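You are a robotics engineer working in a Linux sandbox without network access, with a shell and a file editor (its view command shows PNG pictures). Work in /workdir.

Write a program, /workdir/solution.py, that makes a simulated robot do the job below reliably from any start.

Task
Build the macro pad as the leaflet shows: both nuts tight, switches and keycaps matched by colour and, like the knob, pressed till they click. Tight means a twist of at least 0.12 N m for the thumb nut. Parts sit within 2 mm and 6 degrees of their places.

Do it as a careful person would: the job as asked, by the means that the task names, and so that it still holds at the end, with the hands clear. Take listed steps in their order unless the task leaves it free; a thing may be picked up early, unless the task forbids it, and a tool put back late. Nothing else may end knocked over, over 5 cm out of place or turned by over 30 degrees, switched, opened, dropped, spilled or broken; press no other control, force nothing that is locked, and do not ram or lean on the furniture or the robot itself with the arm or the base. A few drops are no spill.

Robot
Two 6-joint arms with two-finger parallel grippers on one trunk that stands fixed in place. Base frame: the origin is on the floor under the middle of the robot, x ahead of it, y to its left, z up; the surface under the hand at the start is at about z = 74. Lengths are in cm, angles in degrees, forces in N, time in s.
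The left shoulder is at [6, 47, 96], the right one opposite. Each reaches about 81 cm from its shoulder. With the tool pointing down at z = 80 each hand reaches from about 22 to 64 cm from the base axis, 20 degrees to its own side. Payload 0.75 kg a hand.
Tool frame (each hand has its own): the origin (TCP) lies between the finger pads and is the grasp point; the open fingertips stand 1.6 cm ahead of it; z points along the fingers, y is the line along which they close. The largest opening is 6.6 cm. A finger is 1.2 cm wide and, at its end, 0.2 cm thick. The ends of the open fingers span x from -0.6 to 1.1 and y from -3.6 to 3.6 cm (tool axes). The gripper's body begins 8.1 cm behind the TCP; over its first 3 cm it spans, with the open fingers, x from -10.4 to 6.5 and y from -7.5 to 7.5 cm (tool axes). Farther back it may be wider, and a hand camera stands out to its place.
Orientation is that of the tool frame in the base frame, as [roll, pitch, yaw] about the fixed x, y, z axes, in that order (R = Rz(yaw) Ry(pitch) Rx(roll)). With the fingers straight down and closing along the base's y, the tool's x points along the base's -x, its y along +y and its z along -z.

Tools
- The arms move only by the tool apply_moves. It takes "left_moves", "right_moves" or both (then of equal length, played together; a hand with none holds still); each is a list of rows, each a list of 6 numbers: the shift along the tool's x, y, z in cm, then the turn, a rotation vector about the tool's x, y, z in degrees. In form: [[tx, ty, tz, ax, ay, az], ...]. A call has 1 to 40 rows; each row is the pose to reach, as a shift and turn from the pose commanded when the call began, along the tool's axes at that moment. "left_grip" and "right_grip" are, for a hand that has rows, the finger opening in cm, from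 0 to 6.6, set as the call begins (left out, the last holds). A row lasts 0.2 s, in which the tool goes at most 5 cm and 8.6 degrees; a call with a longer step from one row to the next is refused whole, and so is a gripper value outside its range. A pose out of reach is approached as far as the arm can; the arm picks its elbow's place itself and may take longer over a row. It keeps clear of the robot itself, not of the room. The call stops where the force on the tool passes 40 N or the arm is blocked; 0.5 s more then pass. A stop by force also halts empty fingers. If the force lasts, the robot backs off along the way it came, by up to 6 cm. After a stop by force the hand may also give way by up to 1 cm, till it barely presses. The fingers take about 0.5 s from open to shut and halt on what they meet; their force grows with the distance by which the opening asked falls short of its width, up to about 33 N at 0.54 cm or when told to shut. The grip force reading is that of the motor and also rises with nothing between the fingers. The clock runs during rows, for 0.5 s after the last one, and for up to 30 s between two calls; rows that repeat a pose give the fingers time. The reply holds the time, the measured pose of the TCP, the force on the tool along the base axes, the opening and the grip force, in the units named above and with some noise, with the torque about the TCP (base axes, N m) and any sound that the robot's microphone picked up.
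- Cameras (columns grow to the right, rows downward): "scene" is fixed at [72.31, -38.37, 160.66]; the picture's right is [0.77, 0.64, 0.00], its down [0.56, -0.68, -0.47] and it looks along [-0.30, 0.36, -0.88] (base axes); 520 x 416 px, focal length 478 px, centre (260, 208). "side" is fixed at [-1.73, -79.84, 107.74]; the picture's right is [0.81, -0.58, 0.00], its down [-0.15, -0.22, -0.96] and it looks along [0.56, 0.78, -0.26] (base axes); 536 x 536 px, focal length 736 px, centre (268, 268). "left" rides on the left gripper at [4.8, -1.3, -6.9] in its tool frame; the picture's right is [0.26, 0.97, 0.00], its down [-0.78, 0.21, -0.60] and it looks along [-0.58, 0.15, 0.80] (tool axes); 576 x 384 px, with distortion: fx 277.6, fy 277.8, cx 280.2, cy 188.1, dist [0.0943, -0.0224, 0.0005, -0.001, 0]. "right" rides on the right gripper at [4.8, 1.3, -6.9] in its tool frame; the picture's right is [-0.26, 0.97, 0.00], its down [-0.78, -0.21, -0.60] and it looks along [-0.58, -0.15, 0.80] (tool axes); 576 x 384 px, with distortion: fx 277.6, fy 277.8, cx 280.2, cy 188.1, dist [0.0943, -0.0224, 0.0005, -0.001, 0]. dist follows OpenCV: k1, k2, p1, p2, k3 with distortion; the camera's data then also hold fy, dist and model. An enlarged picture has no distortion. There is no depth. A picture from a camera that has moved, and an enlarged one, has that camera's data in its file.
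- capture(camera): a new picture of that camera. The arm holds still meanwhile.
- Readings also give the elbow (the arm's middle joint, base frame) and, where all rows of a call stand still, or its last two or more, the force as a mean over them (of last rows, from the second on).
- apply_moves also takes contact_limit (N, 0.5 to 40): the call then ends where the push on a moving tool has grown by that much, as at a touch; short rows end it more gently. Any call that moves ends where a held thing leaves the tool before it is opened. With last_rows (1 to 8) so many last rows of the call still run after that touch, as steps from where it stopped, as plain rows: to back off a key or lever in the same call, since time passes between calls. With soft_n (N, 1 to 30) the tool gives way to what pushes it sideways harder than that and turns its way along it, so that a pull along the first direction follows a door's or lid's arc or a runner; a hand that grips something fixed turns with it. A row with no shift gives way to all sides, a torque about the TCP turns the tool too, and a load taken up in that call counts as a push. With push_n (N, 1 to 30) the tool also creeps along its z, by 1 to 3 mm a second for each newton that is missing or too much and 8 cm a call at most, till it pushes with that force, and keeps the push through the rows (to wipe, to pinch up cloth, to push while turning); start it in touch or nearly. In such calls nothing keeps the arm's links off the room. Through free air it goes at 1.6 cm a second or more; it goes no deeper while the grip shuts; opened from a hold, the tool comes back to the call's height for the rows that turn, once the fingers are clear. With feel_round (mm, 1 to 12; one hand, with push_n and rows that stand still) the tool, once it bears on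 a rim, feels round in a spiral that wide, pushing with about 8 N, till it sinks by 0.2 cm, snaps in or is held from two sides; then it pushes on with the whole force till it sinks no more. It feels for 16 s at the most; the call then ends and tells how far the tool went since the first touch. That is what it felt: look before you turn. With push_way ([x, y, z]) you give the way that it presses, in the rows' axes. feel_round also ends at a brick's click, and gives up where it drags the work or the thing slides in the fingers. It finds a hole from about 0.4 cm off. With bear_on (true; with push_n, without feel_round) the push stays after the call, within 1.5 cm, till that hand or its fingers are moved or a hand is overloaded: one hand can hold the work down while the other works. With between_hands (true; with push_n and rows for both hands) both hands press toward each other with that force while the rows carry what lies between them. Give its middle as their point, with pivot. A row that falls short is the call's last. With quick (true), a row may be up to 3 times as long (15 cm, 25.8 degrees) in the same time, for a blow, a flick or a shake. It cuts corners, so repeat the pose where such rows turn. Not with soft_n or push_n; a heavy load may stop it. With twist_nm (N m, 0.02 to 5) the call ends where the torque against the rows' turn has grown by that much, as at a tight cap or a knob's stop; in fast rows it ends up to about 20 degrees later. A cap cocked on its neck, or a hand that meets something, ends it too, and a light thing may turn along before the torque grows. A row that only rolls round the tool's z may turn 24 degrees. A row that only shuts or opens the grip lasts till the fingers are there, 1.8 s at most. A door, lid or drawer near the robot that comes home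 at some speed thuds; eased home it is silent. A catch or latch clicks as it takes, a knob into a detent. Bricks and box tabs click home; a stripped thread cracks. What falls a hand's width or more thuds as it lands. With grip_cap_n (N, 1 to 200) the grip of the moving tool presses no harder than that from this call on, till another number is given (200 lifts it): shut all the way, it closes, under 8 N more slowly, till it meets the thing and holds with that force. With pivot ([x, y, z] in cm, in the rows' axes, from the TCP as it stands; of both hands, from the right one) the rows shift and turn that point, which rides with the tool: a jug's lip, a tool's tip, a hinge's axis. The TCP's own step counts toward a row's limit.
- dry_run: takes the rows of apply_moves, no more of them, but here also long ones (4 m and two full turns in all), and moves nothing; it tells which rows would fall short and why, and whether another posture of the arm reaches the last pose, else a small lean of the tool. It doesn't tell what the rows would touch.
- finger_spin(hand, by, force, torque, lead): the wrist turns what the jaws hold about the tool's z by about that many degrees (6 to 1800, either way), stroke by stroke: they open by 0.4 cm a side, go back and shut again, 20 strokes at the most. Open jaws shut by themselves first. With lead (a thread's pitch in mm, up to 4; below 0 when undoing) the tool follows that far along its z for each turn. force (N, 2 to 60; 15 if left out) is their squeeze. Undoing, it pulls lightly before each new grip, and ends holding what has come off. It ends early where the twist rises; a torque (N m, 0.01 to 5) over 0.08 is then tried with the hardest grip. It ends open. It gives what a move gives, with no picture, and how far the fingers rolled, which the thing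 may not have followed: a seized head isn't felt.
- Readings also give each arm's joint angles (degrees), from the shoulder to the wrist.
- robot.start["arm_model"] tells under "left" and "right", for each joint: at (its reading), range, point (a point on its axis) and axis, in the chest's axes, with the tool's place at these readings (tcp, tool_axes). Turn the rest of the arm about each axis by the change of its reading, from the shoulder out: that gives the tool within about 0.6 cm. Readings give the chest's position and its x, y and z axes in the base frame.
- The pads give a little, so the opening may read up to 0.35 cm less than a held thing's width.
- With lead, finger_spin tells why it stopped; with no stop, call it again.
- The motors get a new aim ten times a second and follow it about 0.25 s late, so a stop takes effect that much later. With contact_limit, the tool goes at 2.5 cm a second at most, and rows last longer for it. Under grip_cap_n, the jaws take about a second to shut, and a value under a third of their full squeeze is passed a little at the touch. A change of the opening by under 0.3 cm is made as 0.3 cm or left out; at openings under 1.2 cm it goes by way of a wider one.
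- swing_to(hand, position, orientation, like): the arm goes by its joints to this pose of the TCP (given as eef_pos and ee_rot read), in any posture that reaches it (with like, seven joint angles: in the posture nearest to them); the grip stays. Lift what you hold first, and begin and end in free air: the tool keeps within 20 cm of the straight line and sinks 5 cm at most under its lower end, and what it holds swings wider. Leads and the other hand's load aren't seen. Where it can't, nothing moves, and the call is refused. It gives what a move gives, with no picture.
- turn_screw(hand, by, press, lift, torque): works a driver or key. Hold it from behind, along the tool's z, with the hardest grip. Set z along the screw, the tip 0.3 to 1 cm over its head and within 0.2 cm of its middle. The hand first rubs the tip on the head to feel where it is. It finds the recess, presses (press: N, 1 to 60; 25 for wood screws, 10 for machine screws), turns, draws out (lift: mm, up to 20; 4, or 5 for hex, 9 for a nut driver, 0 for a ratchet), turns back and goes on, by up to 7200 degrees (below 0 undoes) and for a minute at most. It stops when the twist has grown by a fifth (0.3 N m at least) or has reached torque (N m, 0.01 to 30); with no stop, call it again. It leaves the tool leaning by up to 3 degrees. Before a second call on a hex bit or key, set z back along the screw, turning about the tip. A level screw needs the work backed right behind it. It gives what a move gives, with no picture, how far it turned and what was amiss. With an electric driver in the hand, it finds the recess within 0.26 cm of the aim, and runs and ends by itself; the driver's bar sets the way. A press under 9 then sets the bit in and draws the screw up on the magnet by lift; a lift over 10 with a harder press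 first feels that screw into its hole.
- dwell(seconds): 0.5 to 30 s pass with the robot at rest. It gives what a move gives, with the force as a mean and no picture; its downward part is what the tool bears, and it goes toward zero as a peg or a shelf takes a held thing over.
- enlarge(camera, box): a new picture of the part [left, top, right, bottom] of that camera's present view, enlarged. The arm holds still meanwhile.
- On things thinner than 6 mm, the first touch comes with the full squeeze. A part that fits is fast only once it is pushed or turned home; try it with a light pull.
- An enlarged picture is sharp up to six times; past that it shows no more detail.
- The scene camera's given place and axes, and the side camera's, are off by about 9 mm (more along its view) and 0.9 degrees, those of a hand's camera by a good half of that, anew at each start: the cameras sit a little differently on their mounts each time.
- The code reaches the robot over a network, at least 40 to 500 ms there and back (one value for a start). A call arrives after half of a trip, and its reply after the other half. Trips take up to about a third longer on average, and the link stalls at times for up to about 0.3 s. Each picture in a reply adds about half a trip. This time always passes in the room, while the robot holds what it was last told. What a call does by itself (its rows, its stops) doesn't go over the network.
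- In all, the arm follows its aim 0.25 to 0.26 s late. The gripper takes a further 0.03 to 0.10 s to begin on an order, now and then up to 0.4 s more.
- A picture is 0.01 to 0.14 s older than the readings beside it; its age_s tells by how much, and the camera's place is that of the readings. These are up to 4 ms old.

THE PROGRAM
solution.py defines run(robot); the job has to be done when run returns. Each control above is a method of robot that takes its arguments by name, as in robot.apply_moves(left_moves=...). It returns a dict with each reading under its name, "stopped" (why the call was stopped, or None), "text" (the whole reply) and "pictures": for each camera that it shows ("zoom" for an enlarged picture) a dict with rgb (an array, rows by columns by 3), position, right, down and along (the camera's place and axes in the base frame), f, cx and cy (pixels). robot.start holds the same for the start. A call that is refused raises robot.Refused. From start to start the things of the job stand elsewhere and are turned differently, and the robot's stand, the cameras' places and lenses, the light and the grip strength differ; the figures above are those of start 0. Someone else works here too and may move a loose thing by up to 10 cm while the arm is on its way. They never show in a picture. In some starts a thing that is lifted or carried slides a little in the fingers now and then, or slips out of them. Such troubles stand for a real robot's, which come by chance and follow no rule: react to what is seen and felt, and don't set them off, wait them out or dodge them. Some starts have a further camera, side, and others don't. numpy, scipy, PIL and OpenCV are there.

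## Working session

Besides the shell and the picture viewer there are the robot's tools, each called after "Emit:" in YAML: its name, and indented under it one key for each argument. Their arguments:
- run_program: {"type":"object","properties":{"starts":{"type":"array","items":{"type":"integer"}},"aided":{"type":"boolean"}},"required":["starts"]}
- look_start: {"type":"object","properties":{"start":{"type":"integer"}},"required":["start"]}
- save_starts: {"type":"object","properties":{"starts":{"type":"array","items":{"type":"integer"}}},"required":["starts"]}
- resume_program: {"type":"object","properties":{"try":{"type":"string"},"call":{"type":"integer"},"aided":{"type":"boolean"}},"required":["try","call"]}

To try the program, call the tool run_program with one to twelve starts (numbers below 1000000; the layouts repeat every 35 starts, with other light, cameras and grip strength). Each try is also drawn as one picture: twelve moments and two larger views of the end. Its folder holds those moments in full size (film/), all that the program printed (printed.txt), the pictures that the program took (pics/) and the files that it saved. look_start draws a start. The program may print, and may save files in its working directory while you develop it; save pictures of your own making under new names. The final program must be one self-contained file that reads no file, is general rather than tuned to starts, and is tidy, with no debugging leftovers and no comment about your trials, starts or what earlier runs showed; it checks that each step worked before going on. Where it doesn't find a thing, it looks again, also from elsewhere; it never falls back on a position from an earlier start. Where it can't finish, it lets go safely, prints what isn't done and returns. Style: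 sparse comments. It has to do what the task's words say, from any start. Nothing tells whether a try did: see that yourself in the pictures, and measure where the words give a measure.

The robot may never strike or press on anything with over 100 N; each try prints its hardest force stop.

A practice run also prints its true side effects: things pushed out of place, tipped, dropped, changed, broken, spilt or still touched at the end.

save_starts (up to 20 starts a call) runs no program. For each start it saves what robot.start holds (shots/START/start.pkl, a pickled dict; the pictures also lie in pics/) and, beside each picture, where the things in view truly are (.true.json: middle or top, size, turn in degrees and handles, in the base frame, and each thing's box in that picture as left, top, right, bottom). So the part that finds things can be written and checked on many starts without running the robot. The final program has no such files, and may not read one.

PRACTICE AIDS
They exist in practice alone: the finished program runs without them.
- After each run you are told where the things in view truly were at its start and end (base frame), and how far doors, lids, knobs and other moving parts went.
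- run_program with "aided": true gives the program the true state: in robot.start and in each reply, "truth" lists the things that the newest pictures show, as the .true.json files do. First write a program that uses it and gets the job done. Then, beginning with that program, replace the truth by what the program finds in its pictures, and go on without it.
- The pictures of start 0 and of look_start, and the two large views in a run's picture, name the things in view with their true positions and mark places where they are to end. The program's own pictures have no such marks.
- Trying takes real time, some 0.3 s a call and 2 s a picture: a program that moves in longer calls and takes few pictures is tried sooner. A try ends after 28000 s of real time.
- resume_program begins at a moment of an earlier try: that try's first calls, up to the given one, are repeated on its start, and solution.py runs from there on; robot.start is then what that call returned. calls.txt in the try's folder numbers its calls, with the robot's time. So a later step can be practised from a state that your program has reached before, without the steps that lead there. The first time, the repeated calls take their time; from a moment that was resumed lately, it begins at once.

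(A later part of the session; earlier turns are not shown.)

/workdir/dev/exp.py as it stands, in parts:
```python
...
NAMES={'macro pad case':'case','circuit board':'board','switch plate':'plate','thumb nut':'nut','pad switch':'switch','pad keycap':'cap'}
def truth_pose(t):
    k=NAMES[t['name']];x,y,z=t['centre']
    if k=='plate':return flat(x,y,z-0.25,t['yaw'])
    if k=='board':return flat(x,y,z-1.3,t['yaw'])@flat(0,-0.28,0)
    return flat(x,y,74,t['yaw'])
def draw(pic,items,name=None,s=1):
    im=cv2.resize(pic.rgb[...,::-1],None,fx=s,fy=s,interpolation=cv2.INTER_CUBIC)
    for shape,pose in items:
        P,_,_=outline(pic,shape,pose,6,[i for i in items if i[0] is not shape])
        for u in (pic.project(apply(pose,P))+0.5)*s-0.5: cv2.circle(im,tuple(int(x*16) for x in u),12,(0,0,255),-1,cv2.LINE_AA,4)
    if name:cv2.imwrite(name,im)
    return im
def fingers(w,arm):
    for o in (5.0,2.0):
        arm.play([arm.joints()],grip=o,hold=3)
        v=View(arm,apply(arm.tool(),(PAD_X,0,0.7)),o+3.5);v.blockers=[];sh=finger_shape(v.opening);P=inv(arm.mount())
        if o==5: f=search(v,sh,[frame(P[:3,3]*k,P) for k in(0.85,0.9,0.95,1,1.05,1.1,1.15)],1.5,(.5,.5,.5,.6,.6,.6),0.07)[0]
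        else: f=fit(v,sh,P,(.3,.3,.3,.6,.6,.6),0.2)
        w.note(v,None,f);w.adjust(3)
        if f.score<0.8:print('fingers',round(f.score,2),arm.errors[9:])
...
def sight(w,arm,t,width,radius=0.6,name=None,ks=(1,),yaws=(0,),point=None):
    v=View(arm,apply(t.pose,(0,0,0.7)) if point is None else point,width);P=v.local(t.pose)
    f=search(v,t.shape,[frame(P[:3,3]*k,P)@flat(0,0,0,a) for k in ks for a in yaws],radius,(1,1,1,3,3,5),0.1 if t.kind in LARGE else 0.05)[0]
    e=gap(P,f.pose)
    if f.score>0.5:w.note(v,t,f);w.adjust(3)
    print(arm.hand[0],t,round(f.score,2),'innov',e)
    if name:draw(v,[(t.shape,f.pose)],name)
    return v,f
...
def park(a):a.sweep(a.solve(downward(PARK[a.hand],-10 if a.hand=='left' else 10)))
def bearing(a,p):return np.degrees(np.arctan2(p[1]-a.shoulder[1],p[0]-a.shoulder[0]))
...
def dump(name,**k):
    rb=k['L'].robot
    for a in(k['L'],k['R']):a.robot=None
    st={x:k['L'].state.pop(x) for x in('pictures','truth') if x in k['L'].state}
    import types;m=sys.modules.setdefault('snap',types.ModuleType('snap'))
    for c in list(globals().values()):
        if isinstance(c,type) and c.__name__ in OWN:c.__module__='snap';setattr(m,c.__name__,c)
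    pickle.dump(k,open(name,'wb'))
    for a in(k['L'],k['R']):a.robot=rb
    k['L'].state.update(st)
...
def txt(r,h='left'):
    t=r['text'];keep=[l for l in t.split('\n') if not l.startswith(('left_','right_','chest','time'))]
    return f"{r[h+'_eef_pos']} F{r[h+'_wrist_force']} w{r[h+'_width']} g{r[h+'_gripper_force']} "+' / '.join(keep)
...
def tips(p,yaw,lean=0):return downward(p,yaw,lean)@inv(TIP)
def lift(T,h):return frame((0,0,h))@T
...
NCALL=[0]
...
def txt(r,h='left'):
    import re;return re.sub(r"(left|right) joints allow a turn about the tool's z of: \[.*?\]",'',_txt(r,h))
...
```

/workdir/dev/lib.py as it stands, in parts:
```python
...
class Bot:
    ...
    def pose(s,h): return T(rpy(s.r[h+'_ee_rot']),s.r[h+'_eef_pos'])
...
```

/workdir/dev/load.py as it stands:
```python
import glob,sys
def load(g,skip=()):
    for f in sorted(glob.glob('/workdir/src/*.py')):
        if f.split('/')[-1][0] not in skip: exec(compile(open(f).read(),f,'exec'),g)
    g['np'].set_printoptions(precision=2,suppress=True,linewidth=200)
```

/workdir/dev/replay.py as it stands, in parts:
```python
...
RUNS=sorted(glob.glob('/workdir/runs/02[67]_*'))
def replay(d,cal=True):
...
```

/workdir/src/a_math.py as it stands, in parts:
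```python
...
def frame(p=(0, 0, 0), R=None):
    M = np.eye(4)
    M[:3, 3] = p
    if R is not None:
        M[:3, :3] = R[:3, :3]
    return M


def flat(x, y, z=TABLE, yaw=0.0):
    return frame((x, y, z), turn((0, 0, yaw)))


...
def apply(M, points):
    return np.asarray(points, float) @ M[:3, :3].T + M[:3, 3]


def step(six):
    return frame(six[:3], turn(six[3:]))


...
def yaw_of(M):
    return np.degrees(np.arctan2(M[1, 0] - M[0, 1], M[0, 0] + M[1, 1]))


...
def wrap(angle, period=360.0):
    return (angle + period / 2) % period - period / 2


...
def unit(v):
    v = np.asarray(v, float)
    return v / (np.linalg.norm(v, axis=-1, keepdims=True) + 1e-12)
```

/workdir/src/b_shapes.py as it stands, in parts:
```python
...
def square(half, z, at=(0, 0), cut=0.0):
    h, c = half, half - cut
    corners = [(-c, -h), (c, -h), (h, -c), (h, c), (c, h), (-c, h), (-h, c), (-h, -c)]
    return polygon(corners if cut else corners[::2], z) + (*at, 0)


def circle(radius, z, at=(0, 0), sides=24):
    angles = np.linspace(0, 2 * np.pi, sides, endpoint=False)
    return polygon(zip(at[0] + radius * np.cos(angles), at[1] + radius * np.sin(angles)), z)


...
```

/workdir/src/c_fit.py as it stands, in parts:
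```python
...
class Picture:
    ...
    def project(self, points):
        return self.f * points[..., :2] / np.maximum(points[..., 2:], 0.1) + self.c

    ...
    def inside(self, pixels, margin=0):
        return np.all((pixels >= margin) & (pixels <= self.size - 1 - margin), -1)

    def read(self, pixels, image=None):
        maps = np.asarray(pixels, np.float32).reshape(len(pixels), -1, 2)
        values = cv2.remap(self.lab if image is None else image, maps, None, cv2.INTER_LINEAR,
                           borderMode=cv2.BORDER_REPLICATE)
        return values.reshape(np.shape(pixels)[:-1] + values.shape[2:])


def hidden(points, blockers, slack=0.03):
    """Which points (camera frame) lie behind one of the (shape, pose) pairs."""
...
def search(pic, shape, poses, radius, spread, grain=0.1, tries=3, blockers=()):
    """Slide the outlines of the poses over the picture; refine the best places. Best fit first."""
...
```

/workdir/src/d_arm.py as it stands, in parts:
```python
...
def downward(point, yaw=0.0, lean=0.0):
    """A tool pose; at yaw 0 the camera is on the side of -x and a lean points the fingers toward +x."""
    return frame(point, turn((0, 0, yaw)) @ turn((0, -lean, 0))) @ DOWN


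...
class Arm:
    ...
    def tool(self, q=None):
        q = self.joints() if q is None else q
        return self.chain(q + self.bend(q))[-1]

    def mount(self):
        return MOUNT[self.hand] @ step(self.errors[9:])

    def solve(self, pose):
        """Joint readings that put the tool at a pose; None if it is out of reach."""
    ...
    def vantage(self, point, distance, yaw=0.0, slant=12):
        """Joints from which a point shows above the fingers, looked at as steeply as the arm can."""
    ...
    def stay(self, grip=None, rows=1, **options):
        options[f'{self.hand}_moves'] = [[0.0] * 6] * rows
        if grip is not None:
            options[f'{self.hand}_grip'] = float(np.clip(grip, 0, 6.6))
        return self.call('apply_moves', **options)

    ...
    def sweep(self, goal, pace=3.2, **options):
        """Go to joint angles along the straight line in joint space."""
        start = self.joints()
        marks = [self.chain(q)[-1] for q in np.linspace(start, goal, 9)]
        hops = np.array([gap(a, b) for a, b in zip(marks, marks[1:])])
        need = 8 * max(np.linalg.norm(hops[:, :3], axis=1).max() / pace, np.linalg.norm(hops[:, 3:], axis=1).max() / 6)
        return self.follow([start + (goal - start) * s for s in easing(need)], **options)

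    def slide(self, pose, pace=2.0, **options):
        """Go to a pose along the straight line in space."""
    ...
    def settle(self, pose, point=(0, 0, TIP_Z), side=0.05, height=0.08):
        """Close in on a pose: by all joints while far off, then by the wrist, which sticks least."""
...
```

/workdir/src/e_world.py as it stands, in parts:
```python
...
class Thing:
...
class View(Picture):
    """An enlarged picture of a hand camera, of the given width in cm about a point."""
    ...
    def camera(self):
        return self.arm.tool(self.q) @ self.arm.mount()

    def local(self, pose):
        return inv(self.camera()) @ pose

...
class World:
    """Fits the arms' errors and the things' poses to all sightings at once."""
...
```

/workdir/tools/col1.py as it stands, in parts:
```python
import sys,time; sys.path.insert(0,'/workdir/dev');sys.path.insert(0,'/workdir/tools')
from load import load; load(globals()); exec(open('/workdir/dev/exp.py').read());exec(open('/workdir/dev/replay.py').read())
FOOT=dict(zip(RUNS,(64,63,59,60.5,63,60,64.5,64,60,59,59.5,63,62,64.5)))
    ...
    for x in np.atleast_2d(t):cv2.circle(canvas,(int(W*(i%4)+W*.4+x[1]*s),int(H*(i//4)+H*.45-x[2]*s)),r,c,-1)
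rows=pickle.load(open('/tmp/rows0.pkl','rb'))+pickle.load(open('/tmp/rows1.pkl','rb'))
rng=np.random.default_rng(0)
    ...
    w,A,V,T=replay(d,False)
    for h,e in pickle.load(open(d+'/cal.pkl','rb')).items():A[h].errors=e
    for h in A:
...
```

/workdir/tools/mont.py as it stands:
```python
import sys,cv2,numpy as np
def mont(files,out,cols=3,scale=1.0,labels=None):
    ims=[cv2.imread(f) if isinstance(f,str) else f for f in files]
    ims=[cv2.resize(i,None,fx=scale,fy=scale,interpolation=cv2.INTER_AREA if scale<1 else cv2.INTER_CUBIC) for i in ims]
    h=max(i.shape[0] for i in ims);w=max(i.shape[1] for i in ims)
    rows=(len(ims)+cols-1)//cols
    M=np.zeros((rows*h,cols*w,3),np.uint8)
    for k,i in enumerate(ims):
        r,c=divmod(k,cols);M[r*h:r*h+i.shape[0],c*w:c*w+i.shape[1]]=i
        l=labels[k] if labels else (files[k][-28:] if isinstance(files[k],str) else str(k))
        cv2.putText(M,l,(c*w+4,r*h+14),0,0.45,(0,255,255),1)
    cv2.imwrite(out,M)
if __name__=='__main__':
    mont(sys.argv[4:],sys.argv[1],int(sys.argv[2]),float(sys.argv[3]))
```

View /workdir/view/m.png

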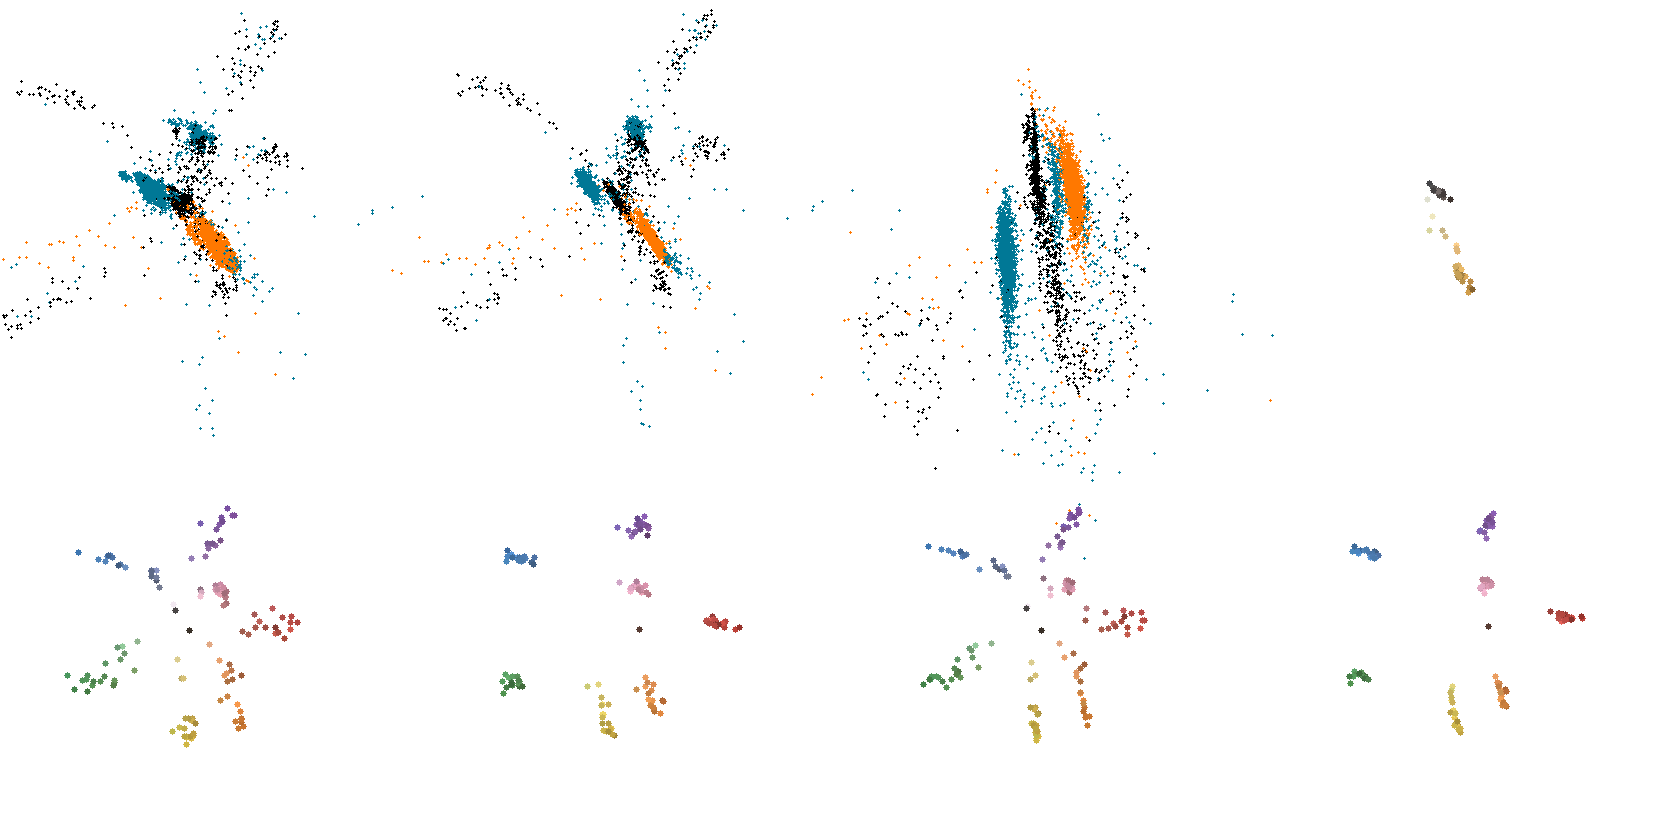

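```bash
cd /workdir
ls runs/024_start3 runs/018_start3 | head -40; grep -n "" runs/024_start3/log.txt | cut -c1-230 | tail -32
```

```text
runs/018_start3:
b0.png
b1.png
b2.png
b3.png
b4.png
b5.png
calls.txt
film
film.png
log.txt
p0.png
p1.png
p2.png
p3.png
p4.png
p5.png
pics
printed.txt
s.pkl
solution.py

runs/024_start3:
c1.png
c2.png
c3.png
c5.png
calls.txt
film
film.png
k0.npy
k0.png
k40.npy
k40.png
log.txt
pics
printed.txt
s.pkl
solution.py
4:4 585s l apply_moves {'left_moves': '5 rows [ 0.27 -0.31  3.75  0.27  0.5   0.55]'} -> [43.89, 11.71, 76.9] F[-0.1, -0.1, 2.7] w3.15 g0.1 
5:5 586s l apply_moves {'left_moves': '2 rows [-0.06  0.29  0.17  0.08 -0.23 -0.2 ]'} -> [43.86, 11.64, 76.65] F[-3.5, 3.4, 2.3] w3.17 g0.1 
6:6 588s l apply_moves {'left_moves': '6 rows [ 0.07 -0.18  0.84 -0.24  0.08  0.04]'} -> [43.95, 11.56, 76.02] F[-0.8, -0.7, 2.5] w3.15 g0.1 
7:7 590s l apply_moves {'left_moves': '2 rows [ 0.03  0.19 -0.05  0.27  0.15  0.1 ]'} -> [43.94, 11.56, 76.0] F[-1.4, 0.8, 3.1] w3.17 g0.4 
8:8 591s l apply_moves {'left_moves': '2 rows [ 0.05 -0.02  0.04  0.03  0.17 -0.17]'} -> [43.95, 11.56, 75.99] F[0.2, -0.9, 1.6] w3.15 g0.1 
9:9 592s l apply_moves {'left_moves': '2 rows [ 0.04 -0.02  0.01  0.09  0.11  0.03]'} -> [43.94, 11.56, 75.98] F[-2.5, 1.5, 3.4] w3.17 g0.2 
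10:10 594s l apply_moves {'left_moves': '2 rows [ 0.02 -0.01 -0.04  0.04  0.07 -0.33]'} -> [43.93, 11.56, 75.98] F[-1.1, 0.0, 1.0] w3.19 g0.8 
11:11 595s l apply_moves {'left_moves': '2 rows [ 0.03 -0.01  0.01  0.04  0.13 -0.08]'} -> [43.92, 11.56, 75.98] F[-2.1, -0.1, 2.1] w3.19 g0.2 
12:12 597s l apply_moves {'left_moves': '3 rows [0. 0. 0. 0. 0. 0.]', 'left_grip': 0.0} -> [43.94, 11.61, 75.98] F[-0.8, 0.6, 3.4] w1.73 g23.2 
13:13 599s l apply_moves {'left_moves': '6 rows [-0.53  0.16 -6.41 -0.71 -1.64  0.32]'} -> [43.83, 11.8, 80.6] F[0.5, -1.3, -2.5] w1.73 g23.1 
14:14 599s l enlarge {'camera': 'left', 'box': [213, 115, 347, 204]} -> 
15:15 602s l apply_moves {'left_moves': '7 rows [ 7.01  7.37 -2.05 -0.59 -0.84  1.97]'} -> [48.44, 20.46, 82.97] F[5.5, -4.3, -2.6] w1.73 g23.6 
16:16 602s l enlarge {'camera': 'left', 'box': [164, 32, 393, 185]} -> 
17:17 605s l apply_moves {'left_moves': '5 rows [ 0.15 -0.54  4.65  0.83  0.9   0.43]'} -> [48.41, 20.43, 79.67] F[1.6, -0.7, 2.1] w1.73 g22.7 
18:18 606s l apply_moves {'left_moves': '2 rows [-0.06  0.22  0.01 -0.1  -0.36 -0.14]'} -> [48.5, 20.35, 79.56] F[0.2, -0.2, 0.9] w1.73 g23.0 
19:19 608s l apply_moves {'left_moves': '2 rows [ 0.02 -0.05  0.04  0.12  0.1   0.04]'} -> [48.48, 20.38, 79.49] F[1.7, -0.9, 1.4] w1.73 g22.5 
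20:20 609s l apply_moves {'left_moves': '2 rows [-0.12  0.07 -0.59 -0.34 -0.53  0.04]'} -> [48.31, 20.39, 79.47] F[0.9, 0.1, -0.5] w1.73 g23.4 
21:21 610s l apply_moves {'left_moves': '2 rows [-0.01  0.05  0.02 -0.13 -0.05  0.12]'} -> [48.36, 20.35, 79.47] F[2.0, -1.4, -0.1] w1.73 g23.2 
22:22 612s l apply_moves {'contact_limit': 5, 'left_moves': '12 rows [ 0.17 -0.23  1.93  0.42  0.8  -0.37]'} -> [48.3, 20.36, 79.03] F[-0.1, -1.0, 0.9] w1.73 g23.1  / stopped in row 7 (left hand): the force on the tool changed by 
23:23 614s l apply_moves {'left_moves': '4 rows [ 0.31 -0.23  0.66  0.58  0.7  -0.02]'} -> [48.23, 20.44, 79.04] F[-1.0, 0.1, 2.6] w1.73 g23.0 
24:24 616s l apply_moves {'left_moves': '4 rows [ 0.31 -0.23  0.65  0.58  0.7  -0.02]'} -> [48.24, 20.44, 79.02] F[1.0, -0.8, 7.1] w1.73 g23.3 
25:25 618s l apply_moves {'left_moves': '4 rows [ 0.31 -0.23  0.65  0.58  0.7  -0.02]'} -> [48.24, 20.45, 78.99] F[2.2, -1.7, 12.1] w1.73 g22.3 
26:26 620s l apply_moves {'left_moves': '4 rows [ 0.3  -0.23  0.65  0.58  0.7  -0.02]'} -> [48.27, 20.45, 78.89] F[4.0, -2.3, 17.4] w1.73 g22.5  / heard: snap
27:27 621s l apply_moves {'left_moves': '1 rows [-1.04  1.06 -3.09 -2.65 -3.01  0.16]'} -> [48.26, 20.45, 78.91] F[4.7, -4.0, -3.9] w1.73 g22.6 
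28:28 622s l apply_moves {'left_moves': '1 rows [0. 0. 0. 0. 0. 0.]', 'left_grip': 2.5} -> [48.17, 20.61, 78.94] F[2.8, -1.1, -2.3] w2.53 g0.0 
29:29 624s l apply_moves {'left_moves': '5 rows [-0.32  0.17 -4.26 -0.6  -0.68  0.01]'} -> [48.09, 20.63, 82.62] F[-0.1, -0.1, -2.3] w2.53 g0.1 
30:30 624s l enlarge {'camera': 'left', 'box': [194, 63, 373, 183]} -> 
31:31 629s l apply_moves {'left_moves': '17 rows [ 27.77 -16.33 -17.57  -0.65   1.82 -65.38]'} -> [24.13, 41.99, 100.38] F[3.1, -0.8, 1.2] w2.53 g0.1 
32:32 633s r apply_moves {'right_moves': '14 rows [-19.8   21.28   6.25  -0.77 -10.     8.89]'} -> [41.65, -19.59, 93.49] F[-3.3, -4.3, -0.1] w6.59 g0.1 
33:33 633s r enlarge {'camera': 'right', 'box': [0, 0, 576, 384]} -> 
34:34 636s r apply_moves {'right_moves': '10 rows [ -0.95  -2.26  -0.71  -6.96  -0.67 -39.01]'} -> [42.4, -21.44, 93.77] F[4.3, 3.5, -0.6] w6.59 g0.1 
35:35 636s r enlarge {'camera': 'right', 'box': [0, 0, 576, 384]} -> 
```

```bash
cd /workdir; cat > solution.py <<'E'
import sys; sys.path.insert(0,'/workdir/dev')
from load import load; load(globals()); exec(open('/workdir/dev/exp.py').read())
def run(robot):
    state=dict(robot.start);L,R=Arm(robot,state,'left'),Arm(robot,state,'right');w=World([L,R])
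    park(R);park(L);fingers(w,L);L.stay(6.6)
    case,board,plate=[Thing(NAMES[t['name']],truth_pose(t)) for t in robot.start['truth'][:3]]
    plate.spread=np.array([5,5,.1,2,2,60.])
    for t in (plate,case):
        for yaw,d in ((0,36),(L.bearing(t.place)-40,26),(L.bearing(t.place)+40,26)):
            L.sweep(L.vantage(t.place,d,yaw));sight(w,L,t,24,3,ks=(.95,1,1.05),yaws=(-5,0,5))
    # stand edge
    ims=[]
    for x,z in ((30,100),(24,92)):
        L.sweep(L.solve(downward((x,10,z),170)));v=View(L,box=(72,0,488,277));im=v.rgb[...,::-1].copy()
        for zz,c in ((74,(0,0,255)),(83.3,(0,255,0))):
            for xx in range(10,22,2):
                u=v.project(apply(inv(v.camera()),(xx,10 if zz==74 else 8,zz)));cv2.circle(im,tuple(int(k) for k in u),2,c,-1);cv2.putText(im,str(xx),tuple(int(k)+3 for k in u),0,.35,c,1)
        ims.append(im)
    L.sweep(L.vantage(case.place,26,0))
    e=case.pose@flat(-6.575,0,FLOOR+0.12,90)
    G=tips(e[:3,3],wrap(yaw_of(e),180));print(G[:3,3],L.solve(G))
    L.sweep(L.solve(lift(G,5)),grip=4.0);sight(w,L,case,20)
    e=case.pose@flat(-6.575,0,FLOOR+0.12,90);G=tips(e[:3,3],wrap(yaw_of(e),180))
    L.slide(lift(G,1));L.settle(lift(G,.8));L.slide(G,pace=.3);L.settle(G)
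    print(txt(L.stay(0,3)));H=inv(L.tool())@case.pose
    dump('s.pkl',L=L,R=R,w=w,case=case,H=H,G=G);print('call',NCALL)
    for h in (1.5,3.5):
        r=L.slide(lift(G,h),pace=.5,hold=3);print(h,txt(r),r['left_ft_torque'],L.tool()[2,3]-G[2,3])
        v=View(L,box=(0,0,576,384));f=search(v,case.shape,[inv(L.mount())@H@flat(-6.5,0,0)@step([0,0,0,0,a,0])@flat(6.5,0,0) for a in (0,3,6,9,12)],.3,(.3,.3,.3,5,10,5))[0]
        print(round(f.score,2),gap(H,L.mount()@f.pose),(v.camera()@f.pose)[:3,3]);ims.append(draw(v,[(case.shape,f.pose)]))
        ims.append(cv2.resize(robot.enlarge(camera='scene',box=[130,100,390,308])['pictures']['zoom']['rgb'][...,::-1],(576,384)))
    r=robot.dwell(seconds=10);v=View(L,box=(0,0,576,384));f=fit(v,case.shape,f.pose,(.3,.3,.3,5,10,5),.5);print(round(f.score,2),gap(H,L.mount()@f.pose),(v.camera()@f.pose)[:3,3])
    L.slide(G,pace=.5);L.stay(4.0,3);L.slide(lift(G,5))
    cv2.imwrite('/workdir/view/m.png',np.vstack([np.hstack(ims[:3]),np.hstack(ims[3:])]))
E
```

```text
(no output)
```

Emit:
run_program:
  starts: [3]
  aided: true

```text
start 3: the program ran to its end; ended at 107 s after 47 calls; force stops 0; side effects: none; picture: runs/029_start3/film.png
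truly, at the start (base frame, cm): macro pad case middle [53.6, 16.0, 75.6], turned -85.0 degrees; circuit board middle [41.7, 43.9, 76.2], turned -85.0 degrees; switch plate middle [50.5, 38.7, 75.5], turned -78.0 degrees; thumb nut middle [39.5, 7.7, 74.5], turned 111.0 degrees; thumb nut middle [47.1, 5.1, 74.5], turned -47.0 degrees; pad switch middle [42.1, -6.2, 74.8], turned 56.0 degrees; pad switch middle [38.8, 1.1, 74.8], turned -158.0 degrees; pad switch middle [33.7, -0.8, 74.8], turned -27.0 degrees; pad switch middle [37.3, -20.4, 74.8], turned -96.0 degrees; pad switch middle [38.1, 12.7, 74.8], turned -51.0 degrees; pad switch middle [51.1, -9.7, 74.8], turned -108.0 degrees; pad switch middle [46.8, -8.6, 74.8], turned -51.0 degrees; pad keycap middle [43.7, 12.0, 74.6], turned -73.0 degrees; pad keycap middle [48.0, -3.6, 74.6], turned -90.0 degrees; pad keycap middle [54.1, -1.4, 74.6], turned -5.0 degrees; pad keycap middle [45.3, -13.4, 74.6], turned -162.0 degrees
truly, at the end (base frame, cm): macro pad case middle [53.4, 16.5, 75.6], turned -86.0 degrees; circuit board middle [41.7, 43.9, 76.2], turned -85.0 degrees; switch plate middle [50.5, 38.7, 75.5], turned -78.0 degrees; thumb nut middle [39.5, 7.7, 74.5], turned 111.0 degrees; thumb nut middle [47.1, 5.1, 74.5], turned -47.0 degrees; pad switch middle [42.1, -6.2, 74.8], turned 56.0 degrees; pad switch middle [38.8, 1.1, 74.8], turned -158.0 degrees; pad switch middle [33.7, -0.8, 74.8], turned -27.0 degrees; pad switch middle [37.3, -20.4, 74.8], turned -96.0 degrees; pad switch middle [38.1, 12.7, 74.8], turned -51.0 degrees; pad switch middle [51.1, -9.7, 74.8], turned -108.0 degrees; pad switch middle [46.8, -8.6, 74.8], turned -51.0 degrees; pad keycap middle [43.7, 12.0, 74.6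], turned -73.0 degrees; pad keycap middle [48.0, -3.6, 74.6], turned -90.0 degrees; pad keycap middle [54.1, -1.4, 74.6], turned -5.0 degrees; pad keycap middle [45.3, -13.4, 74.6], turned -162.0 degrees
l plate 0.94 innov [ 0.1  -0.02  0.03  0.99 -0.45  2.95]
l plate 0.96 innov [ 0.03  0.09 -0.   -0.3  -0.35  0.14]
l plate 0.95 innov [ 0.04  0.06  0.03 -0.32  0.37  0.05]
l case 0.7 innov [-0.11 -0.04 -0.15  0.54 -0.75  1.31]
l case 0.87 innov [-0.08 -0.12 -0.03  0.31 -0.72 -0.01]
l case 0.8 innov [ 0.08  0.12  0.04  0.07 -0.31 -0.14]
[53.09 22.84 76.96] [27.15 49.75 68.1   0.21 62.05 35.55]
l case 0.72 innov [-0.02 -0.03  0.11 -0.65  0.32  0.08]
[53.39, 22.62, 76.87] F[-2.8, 1.4, 0.8] w2.43 g22.7 
call [36]
1.5 [53.06, 22.78, 77.22] F[3.1, -1.5, -9.5] w2.43 g22.7  [0.16, -0.13, 0.09] 0.3351360140201365
0.7 [-0.03 -0.04 -0.07  0.94  0.91  0.64] [52.98 16.42 74.21]
3.5 [53.28, 22.85, 80.18] F[1.7, -1.3, -8.9] w1.81 g23.0  [0.42, -0.11, 0.03] 3.2796502825715663
0.72 [-0.17 -0.18 -1.78  0.12 11.43 -0.  ] [53.03 16.62 75.48]
0.72 [-0.25 -0.21 -1.92  0.06 12.47 -0.26] [52.99 16.69 75.34]
```

```bash
cd /workdir; cat runs/029_start3/printed.txt | cut -c1-250
```

```text
l plate 0.94 innov [ 0.1  -0.02  0.03  0.99 -0.45  2.95]
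l plate 0.96 innov [ 0.03  0.09 -0.   -0.3  -0.35  0.14]
l plate 0.95 innov [ 0.04  0.06  0.03 -0.32  0.37  0.05]
l case 0.7 innov [-0.11 -0.04 -0.15  0.54 -0.75  1.31]
l case 0.87 innov [-0.08 -0.12 -0.03  0.31 -0.72 -0.01]
l case 0.8 innov [ 0.08  0.12  0.04  0.07 -0.31 -0.14]
[53.09 22.84 76.96] [27.15 49.75 68.1   0.21 62.05 35.55]
l case 0.72 innov [-0.02 -0.03  0.11 -0.65  0.32  0.08]
[53.39, 22.62, 76.87] F[-2.8, 1.4, 0.8] w2.43 g22.7 
call [36]
1.5 [53.06, 22.78, 77.22] F[3.1, -1.5, -9.5] w2.43 g22.7  [0.16, -0.13, 0.09] 0.3351360140201365
0.7 [-0.03 -0.04 -0.07  0.94  0.91  0.64] [52.98 16.42 74.21]
3.5 [53.28, 22.85, 80.18] F[1.7, -1.3, -8.9] w1.81 g23.0  [0.42, -0.11, 0.03] 3.2796502825715663
0.72 [-0.17 -0.18 -1.78  0.12 11.43 -0.  ] [53.03 16.62 75.48]
0.72 [-0.25 -0.21 -1.92  0.06 12.47 -0.26] [52.99 16.69 75.34]
```

View /workdir/view/m.png

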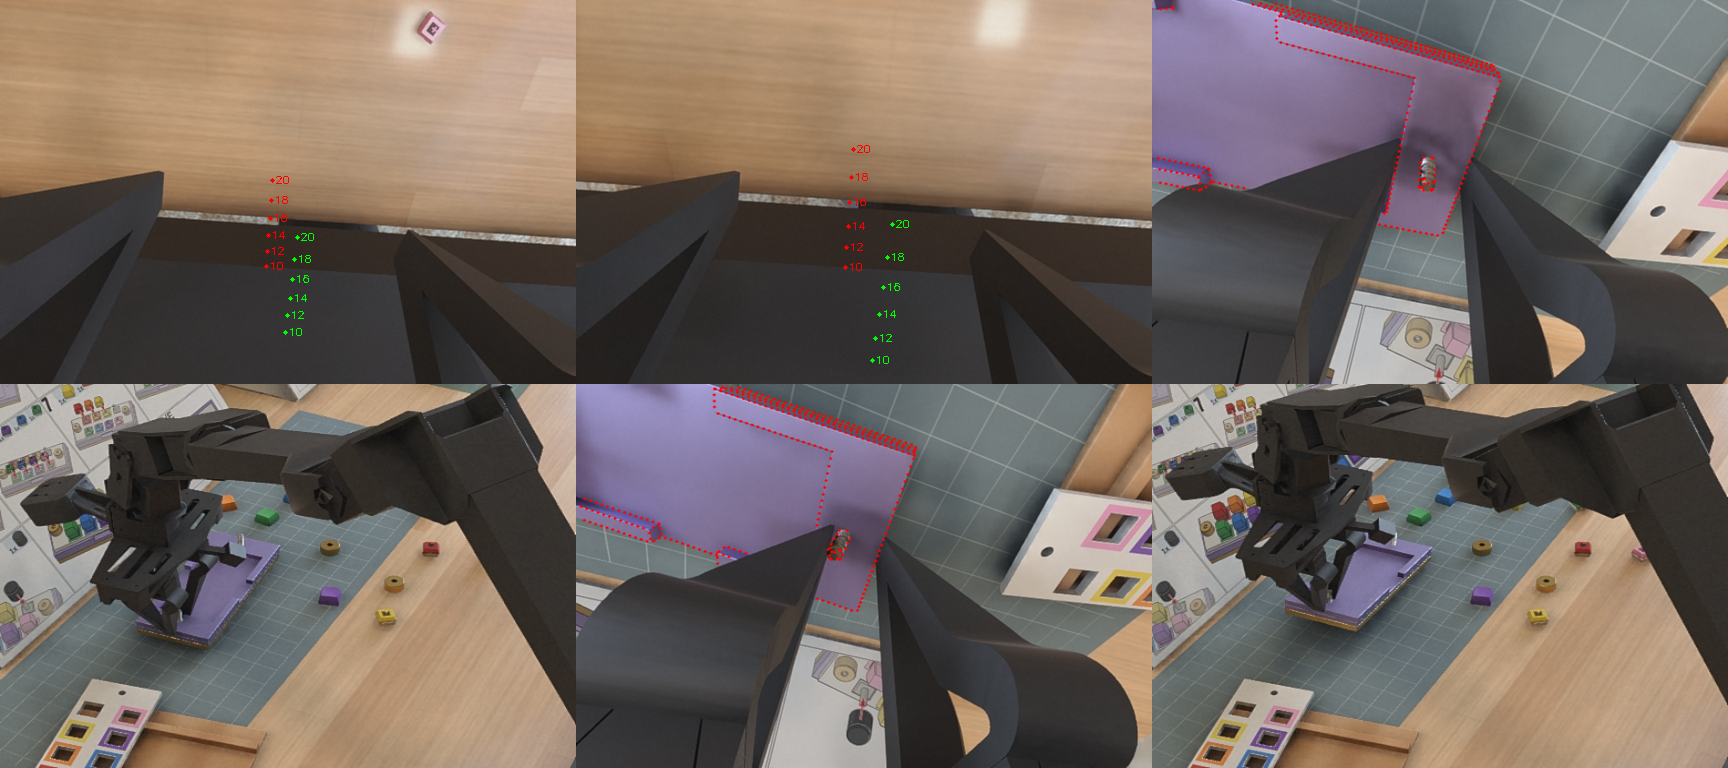

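```bash
cd /workdir
cat > tools/col2.py <<'E'
import sys,time; sys.path.insert(0,'/workdir/dev');sys.path.insert(0,'/workdir/tools')
from load import load; load(globals()); exec(open('/workdir/dev/exp.py').read());exec(open('/workdir/dev/replay.py').read())
def tone(rgb):
    level = np.log(np.float32(rgb) + 8)
    return level[..., ::2] - level[..., 1:2]
def samp(v,pose,pts):
    u=v.project(apply(pose,pts));u=u[v.inside(u,1)]
    return v.read(u[None],v.rgb)[0] if len(u) else np.zeros((0,3))
grid=lambda x,y,z,n=9:np.array([(a,b,z) for a in np.linspace(-x,x,n) for b in np.linspace(-y,y,n)])
rows=pickle.load(open('/tmp/rows0.pkl','rb'))+pickle.load(open('/tmp/rows1.pkl','rb'))
out=[];raw=[]
for d in RUNS:
    w,A,V,T=replay(d,False)
    for h,e in pickle.load(open(d+'/cal.pkl','rb')).items():A[h].errors=e
    cast={}
    for h in A:
        c=np.median(tone(np.vstack([samp(v,v.local(T[0].pose),grid(4.5,2,FLOOR)) for v in V if v.arm.hand==h and v.tag==('large','case')])),0);cast[h]=c
        wood=np.median(tone(np.vstack([v.rgb[::20,::20].reshape(-1,3) for v in V if v.arm.hand==h and v.tag[:2]==('survey',26)])),0)
        s=f'{d[-7:]} {h[0]} case {c} wood-case {wood-c}'
        if h=='left':
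            v=[v for v in V if v.tag==('large','plate')][0];p=np.median(tone(samp(v,v.local(T[2].pose),grid(5,.2,.5))),0)
            v=[v for v in V if v.tag==('large','board')][0];b=np.median(tone(samp(v,v.local(T[1].pose),grid(4,2,.5))),0)
            s+=f' plate {p} plate-case {p-c} board {b}'
        print(s)
    for r in rows:
        k=max(('switch','cap','nut','knob'),key=lambda k:r[k]['score'])
        if r['run']==d[-11:] and r[k]['score']>0.6 and (r['true']==k or r[k]['score']>.7 or k=='knob' and r[k]['score']>.62):
            v=V[r['view']];P=v.local(r[k]['pose'])
            pts={'switch':np.vstack([grid(.55,.55,1.15),square(.66,.95,cut=.3)]),'cap':grid(.65,.65,1.15),'nut':grid(.55,.55,1),'knob':grid(.6,.6,1.68)}[k]
            if k=='switch':pts=np.vstack([square(h_,z_,cut=h_*c_) for h_,z_ in((.45,1.15),(.53,1.15),(.65,1.03),(.72,.9)) for c_ in(.3,.6,.9)])
            if k=='cap':pts=np.vstack([square(h_,z_,cut=h_*c_) for h_,z_ in((.3,1.15),(.55,1.15),(.76,.95),(.82,.7)) for c_ in(.3,.6,.9)])
            seen=apply(P,pts);pts=pts[~hidden(seen,[(SHAPES[k],P)]+v.blockers,.06)]
            rgb=samp(v,P,pts)
            if len(rgb)<20:continue
            t=tone(rgb)-cast[r['hand']]+(.1,.27);m=np.median(t,0);o=np.argsort(-t@unit(m))[len(t)//10:len(t)*4//10]
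            out.append((k,np.median(t[o],0),np.median(rgb[o],0)))
canvas=np.full((500,1500,3),255,np.uint8)
for k,t,rgb in out:
    i={'switch':0,'cap':1}.get(k,2);cv2.circle(canvas,(int(500*i+220+t[0]*200),int(220-t[1]*200)),3,tuple(int(x) for x in rgb[::-1]),-1);cv2.drawMarker(canvas,(500*i+220,220),(0,0,0))
cv2.imwrite('view/m.png',canvas);pickle.dump(out,open('/tmp/tones.pkl','wb'))
E
python tools/col2.py
```

```text
_start0 l case [0.09 0.24] wood-case [ 0.06 -0.43] plate [ 0.02 -0.02] plate-case [-0.07 -0.25] board [-0.8  -0.31]
_start0 r case [0.15 0.2 ] wood-case [ 0.08 -0.47]
_start3 l case [0.13 0.21] wood-case [ 0.06 -0.44] plate [ 0.04 -0.04] plate-case [-0.09 -0.25] board [-0.38 -0.31]
_start3 r case [0.17 0.17] wood-case [ 0.05 -0.4 ]
start36 l case [0.12 0.18] wood-case [ 0.05 -0.39] plate [ 0.03 -0.05] plate-case [-0.08 -0.23] board [-0.44 -0.3 ]
start36 r case [0.13 0.2 ] wood-case [ 0.06 -0.41]
start37 l case [0.12 0.23] wood-case [ 0.07 -0.44] plate [ 0.03 -0.03] plate-case [-0.08 -0.25] board [-0.31 -0.19]
start37 r case [0.1  0.22] wood-case [ 0.07 -0.41]
start39 l case [0.11 0.24] wood-case [ 0.07 -0.46] plate [ 0.04 -0.04] plate-case [-0.07 -0.28] board [-0.75 -0.34]
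start39 r case [0.14 0.21] wood-case [ 0.07 -0.47]
start40 l case [0.1  0.24] wood-case [ 0.08 -0.44] plate [ 0.03 -0.02] plate-case [-0.07 -0.26] board [-0.41 -0.25]
start40 r case [0.18 0.14] wood-case [ 0.05 -0.41]
start41 l case [0.15 0.21] wood-case [ 0.06 -0.44] plate [ 0.07 -0.04] plate-case [-0.08 -0.25] board [-0.3  -0.22]
start41 r case [0.15 0.2 ] wood-case [ 0.07 -0.47]
start42 l case [0.11 0.2 ] wood-case [ 0.06 -0.43] plate [ 0.02 -0.04] plate-case [-0.09 -0.24] board [-0.45 -0.28]
start42 r case [0.14 0.19] wood-case [ 0.03 -0.4 ]
start43 l case [0.04 0.25] wood-case [ 0.06 -0.43] plate [-0.05 -0.  ] plate-case [-0.08 -0.26] board [-0.76 -0.26]
start43 r case [0.12 0.22] wood-case [ 0.05 -0.45]
start44 l case [0.15 0.21] wood-case [ 0.04 -0.46] plate [ 0.05 -0.04] plate-case [-0.11 -0.25] board [-0.64 -0.31]
start44 r case [0.2  0.18] wood-case [ 0.03 -0.44]
start45 l case [0.17 0.19] wood-case [ 0.06 -0.41] plate [ 0.07 -0.04] plate-case [-0.1  -0.23] board [-0.68 -0.33]
start45 r case [0.09 0.21] wood-case [ 0.08 -0.43]
start46 l case [0.13 0.16] wood-case [ 0.05 -0.41] plate [ 0.03 -0.07] plate-case [-0.09 -0.23] board [-0.48 -0.36]
start46 r case [0.11 0.19] wood-case [ 0.06 -0.42]
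start47 l case [0.12 0.21] wood-case [ 0.06 -0.41] plate [ 0.03 -0.02] plate-case [-0.09 -0.23] board [-0.41 -0.27]
start47 r case [0.12 0.22] wood-case [ 0.06 -0.43]
start48 l case [0.11 0.21] wood-case [ 0.06 -0.43] plate [ 0.04 -0.05] plate-case [-0.07 -0.26] board [-0.51 -0.31]
start48 r case [0.11 0.2 ] wood-case [ 0.07 -0.46]
```

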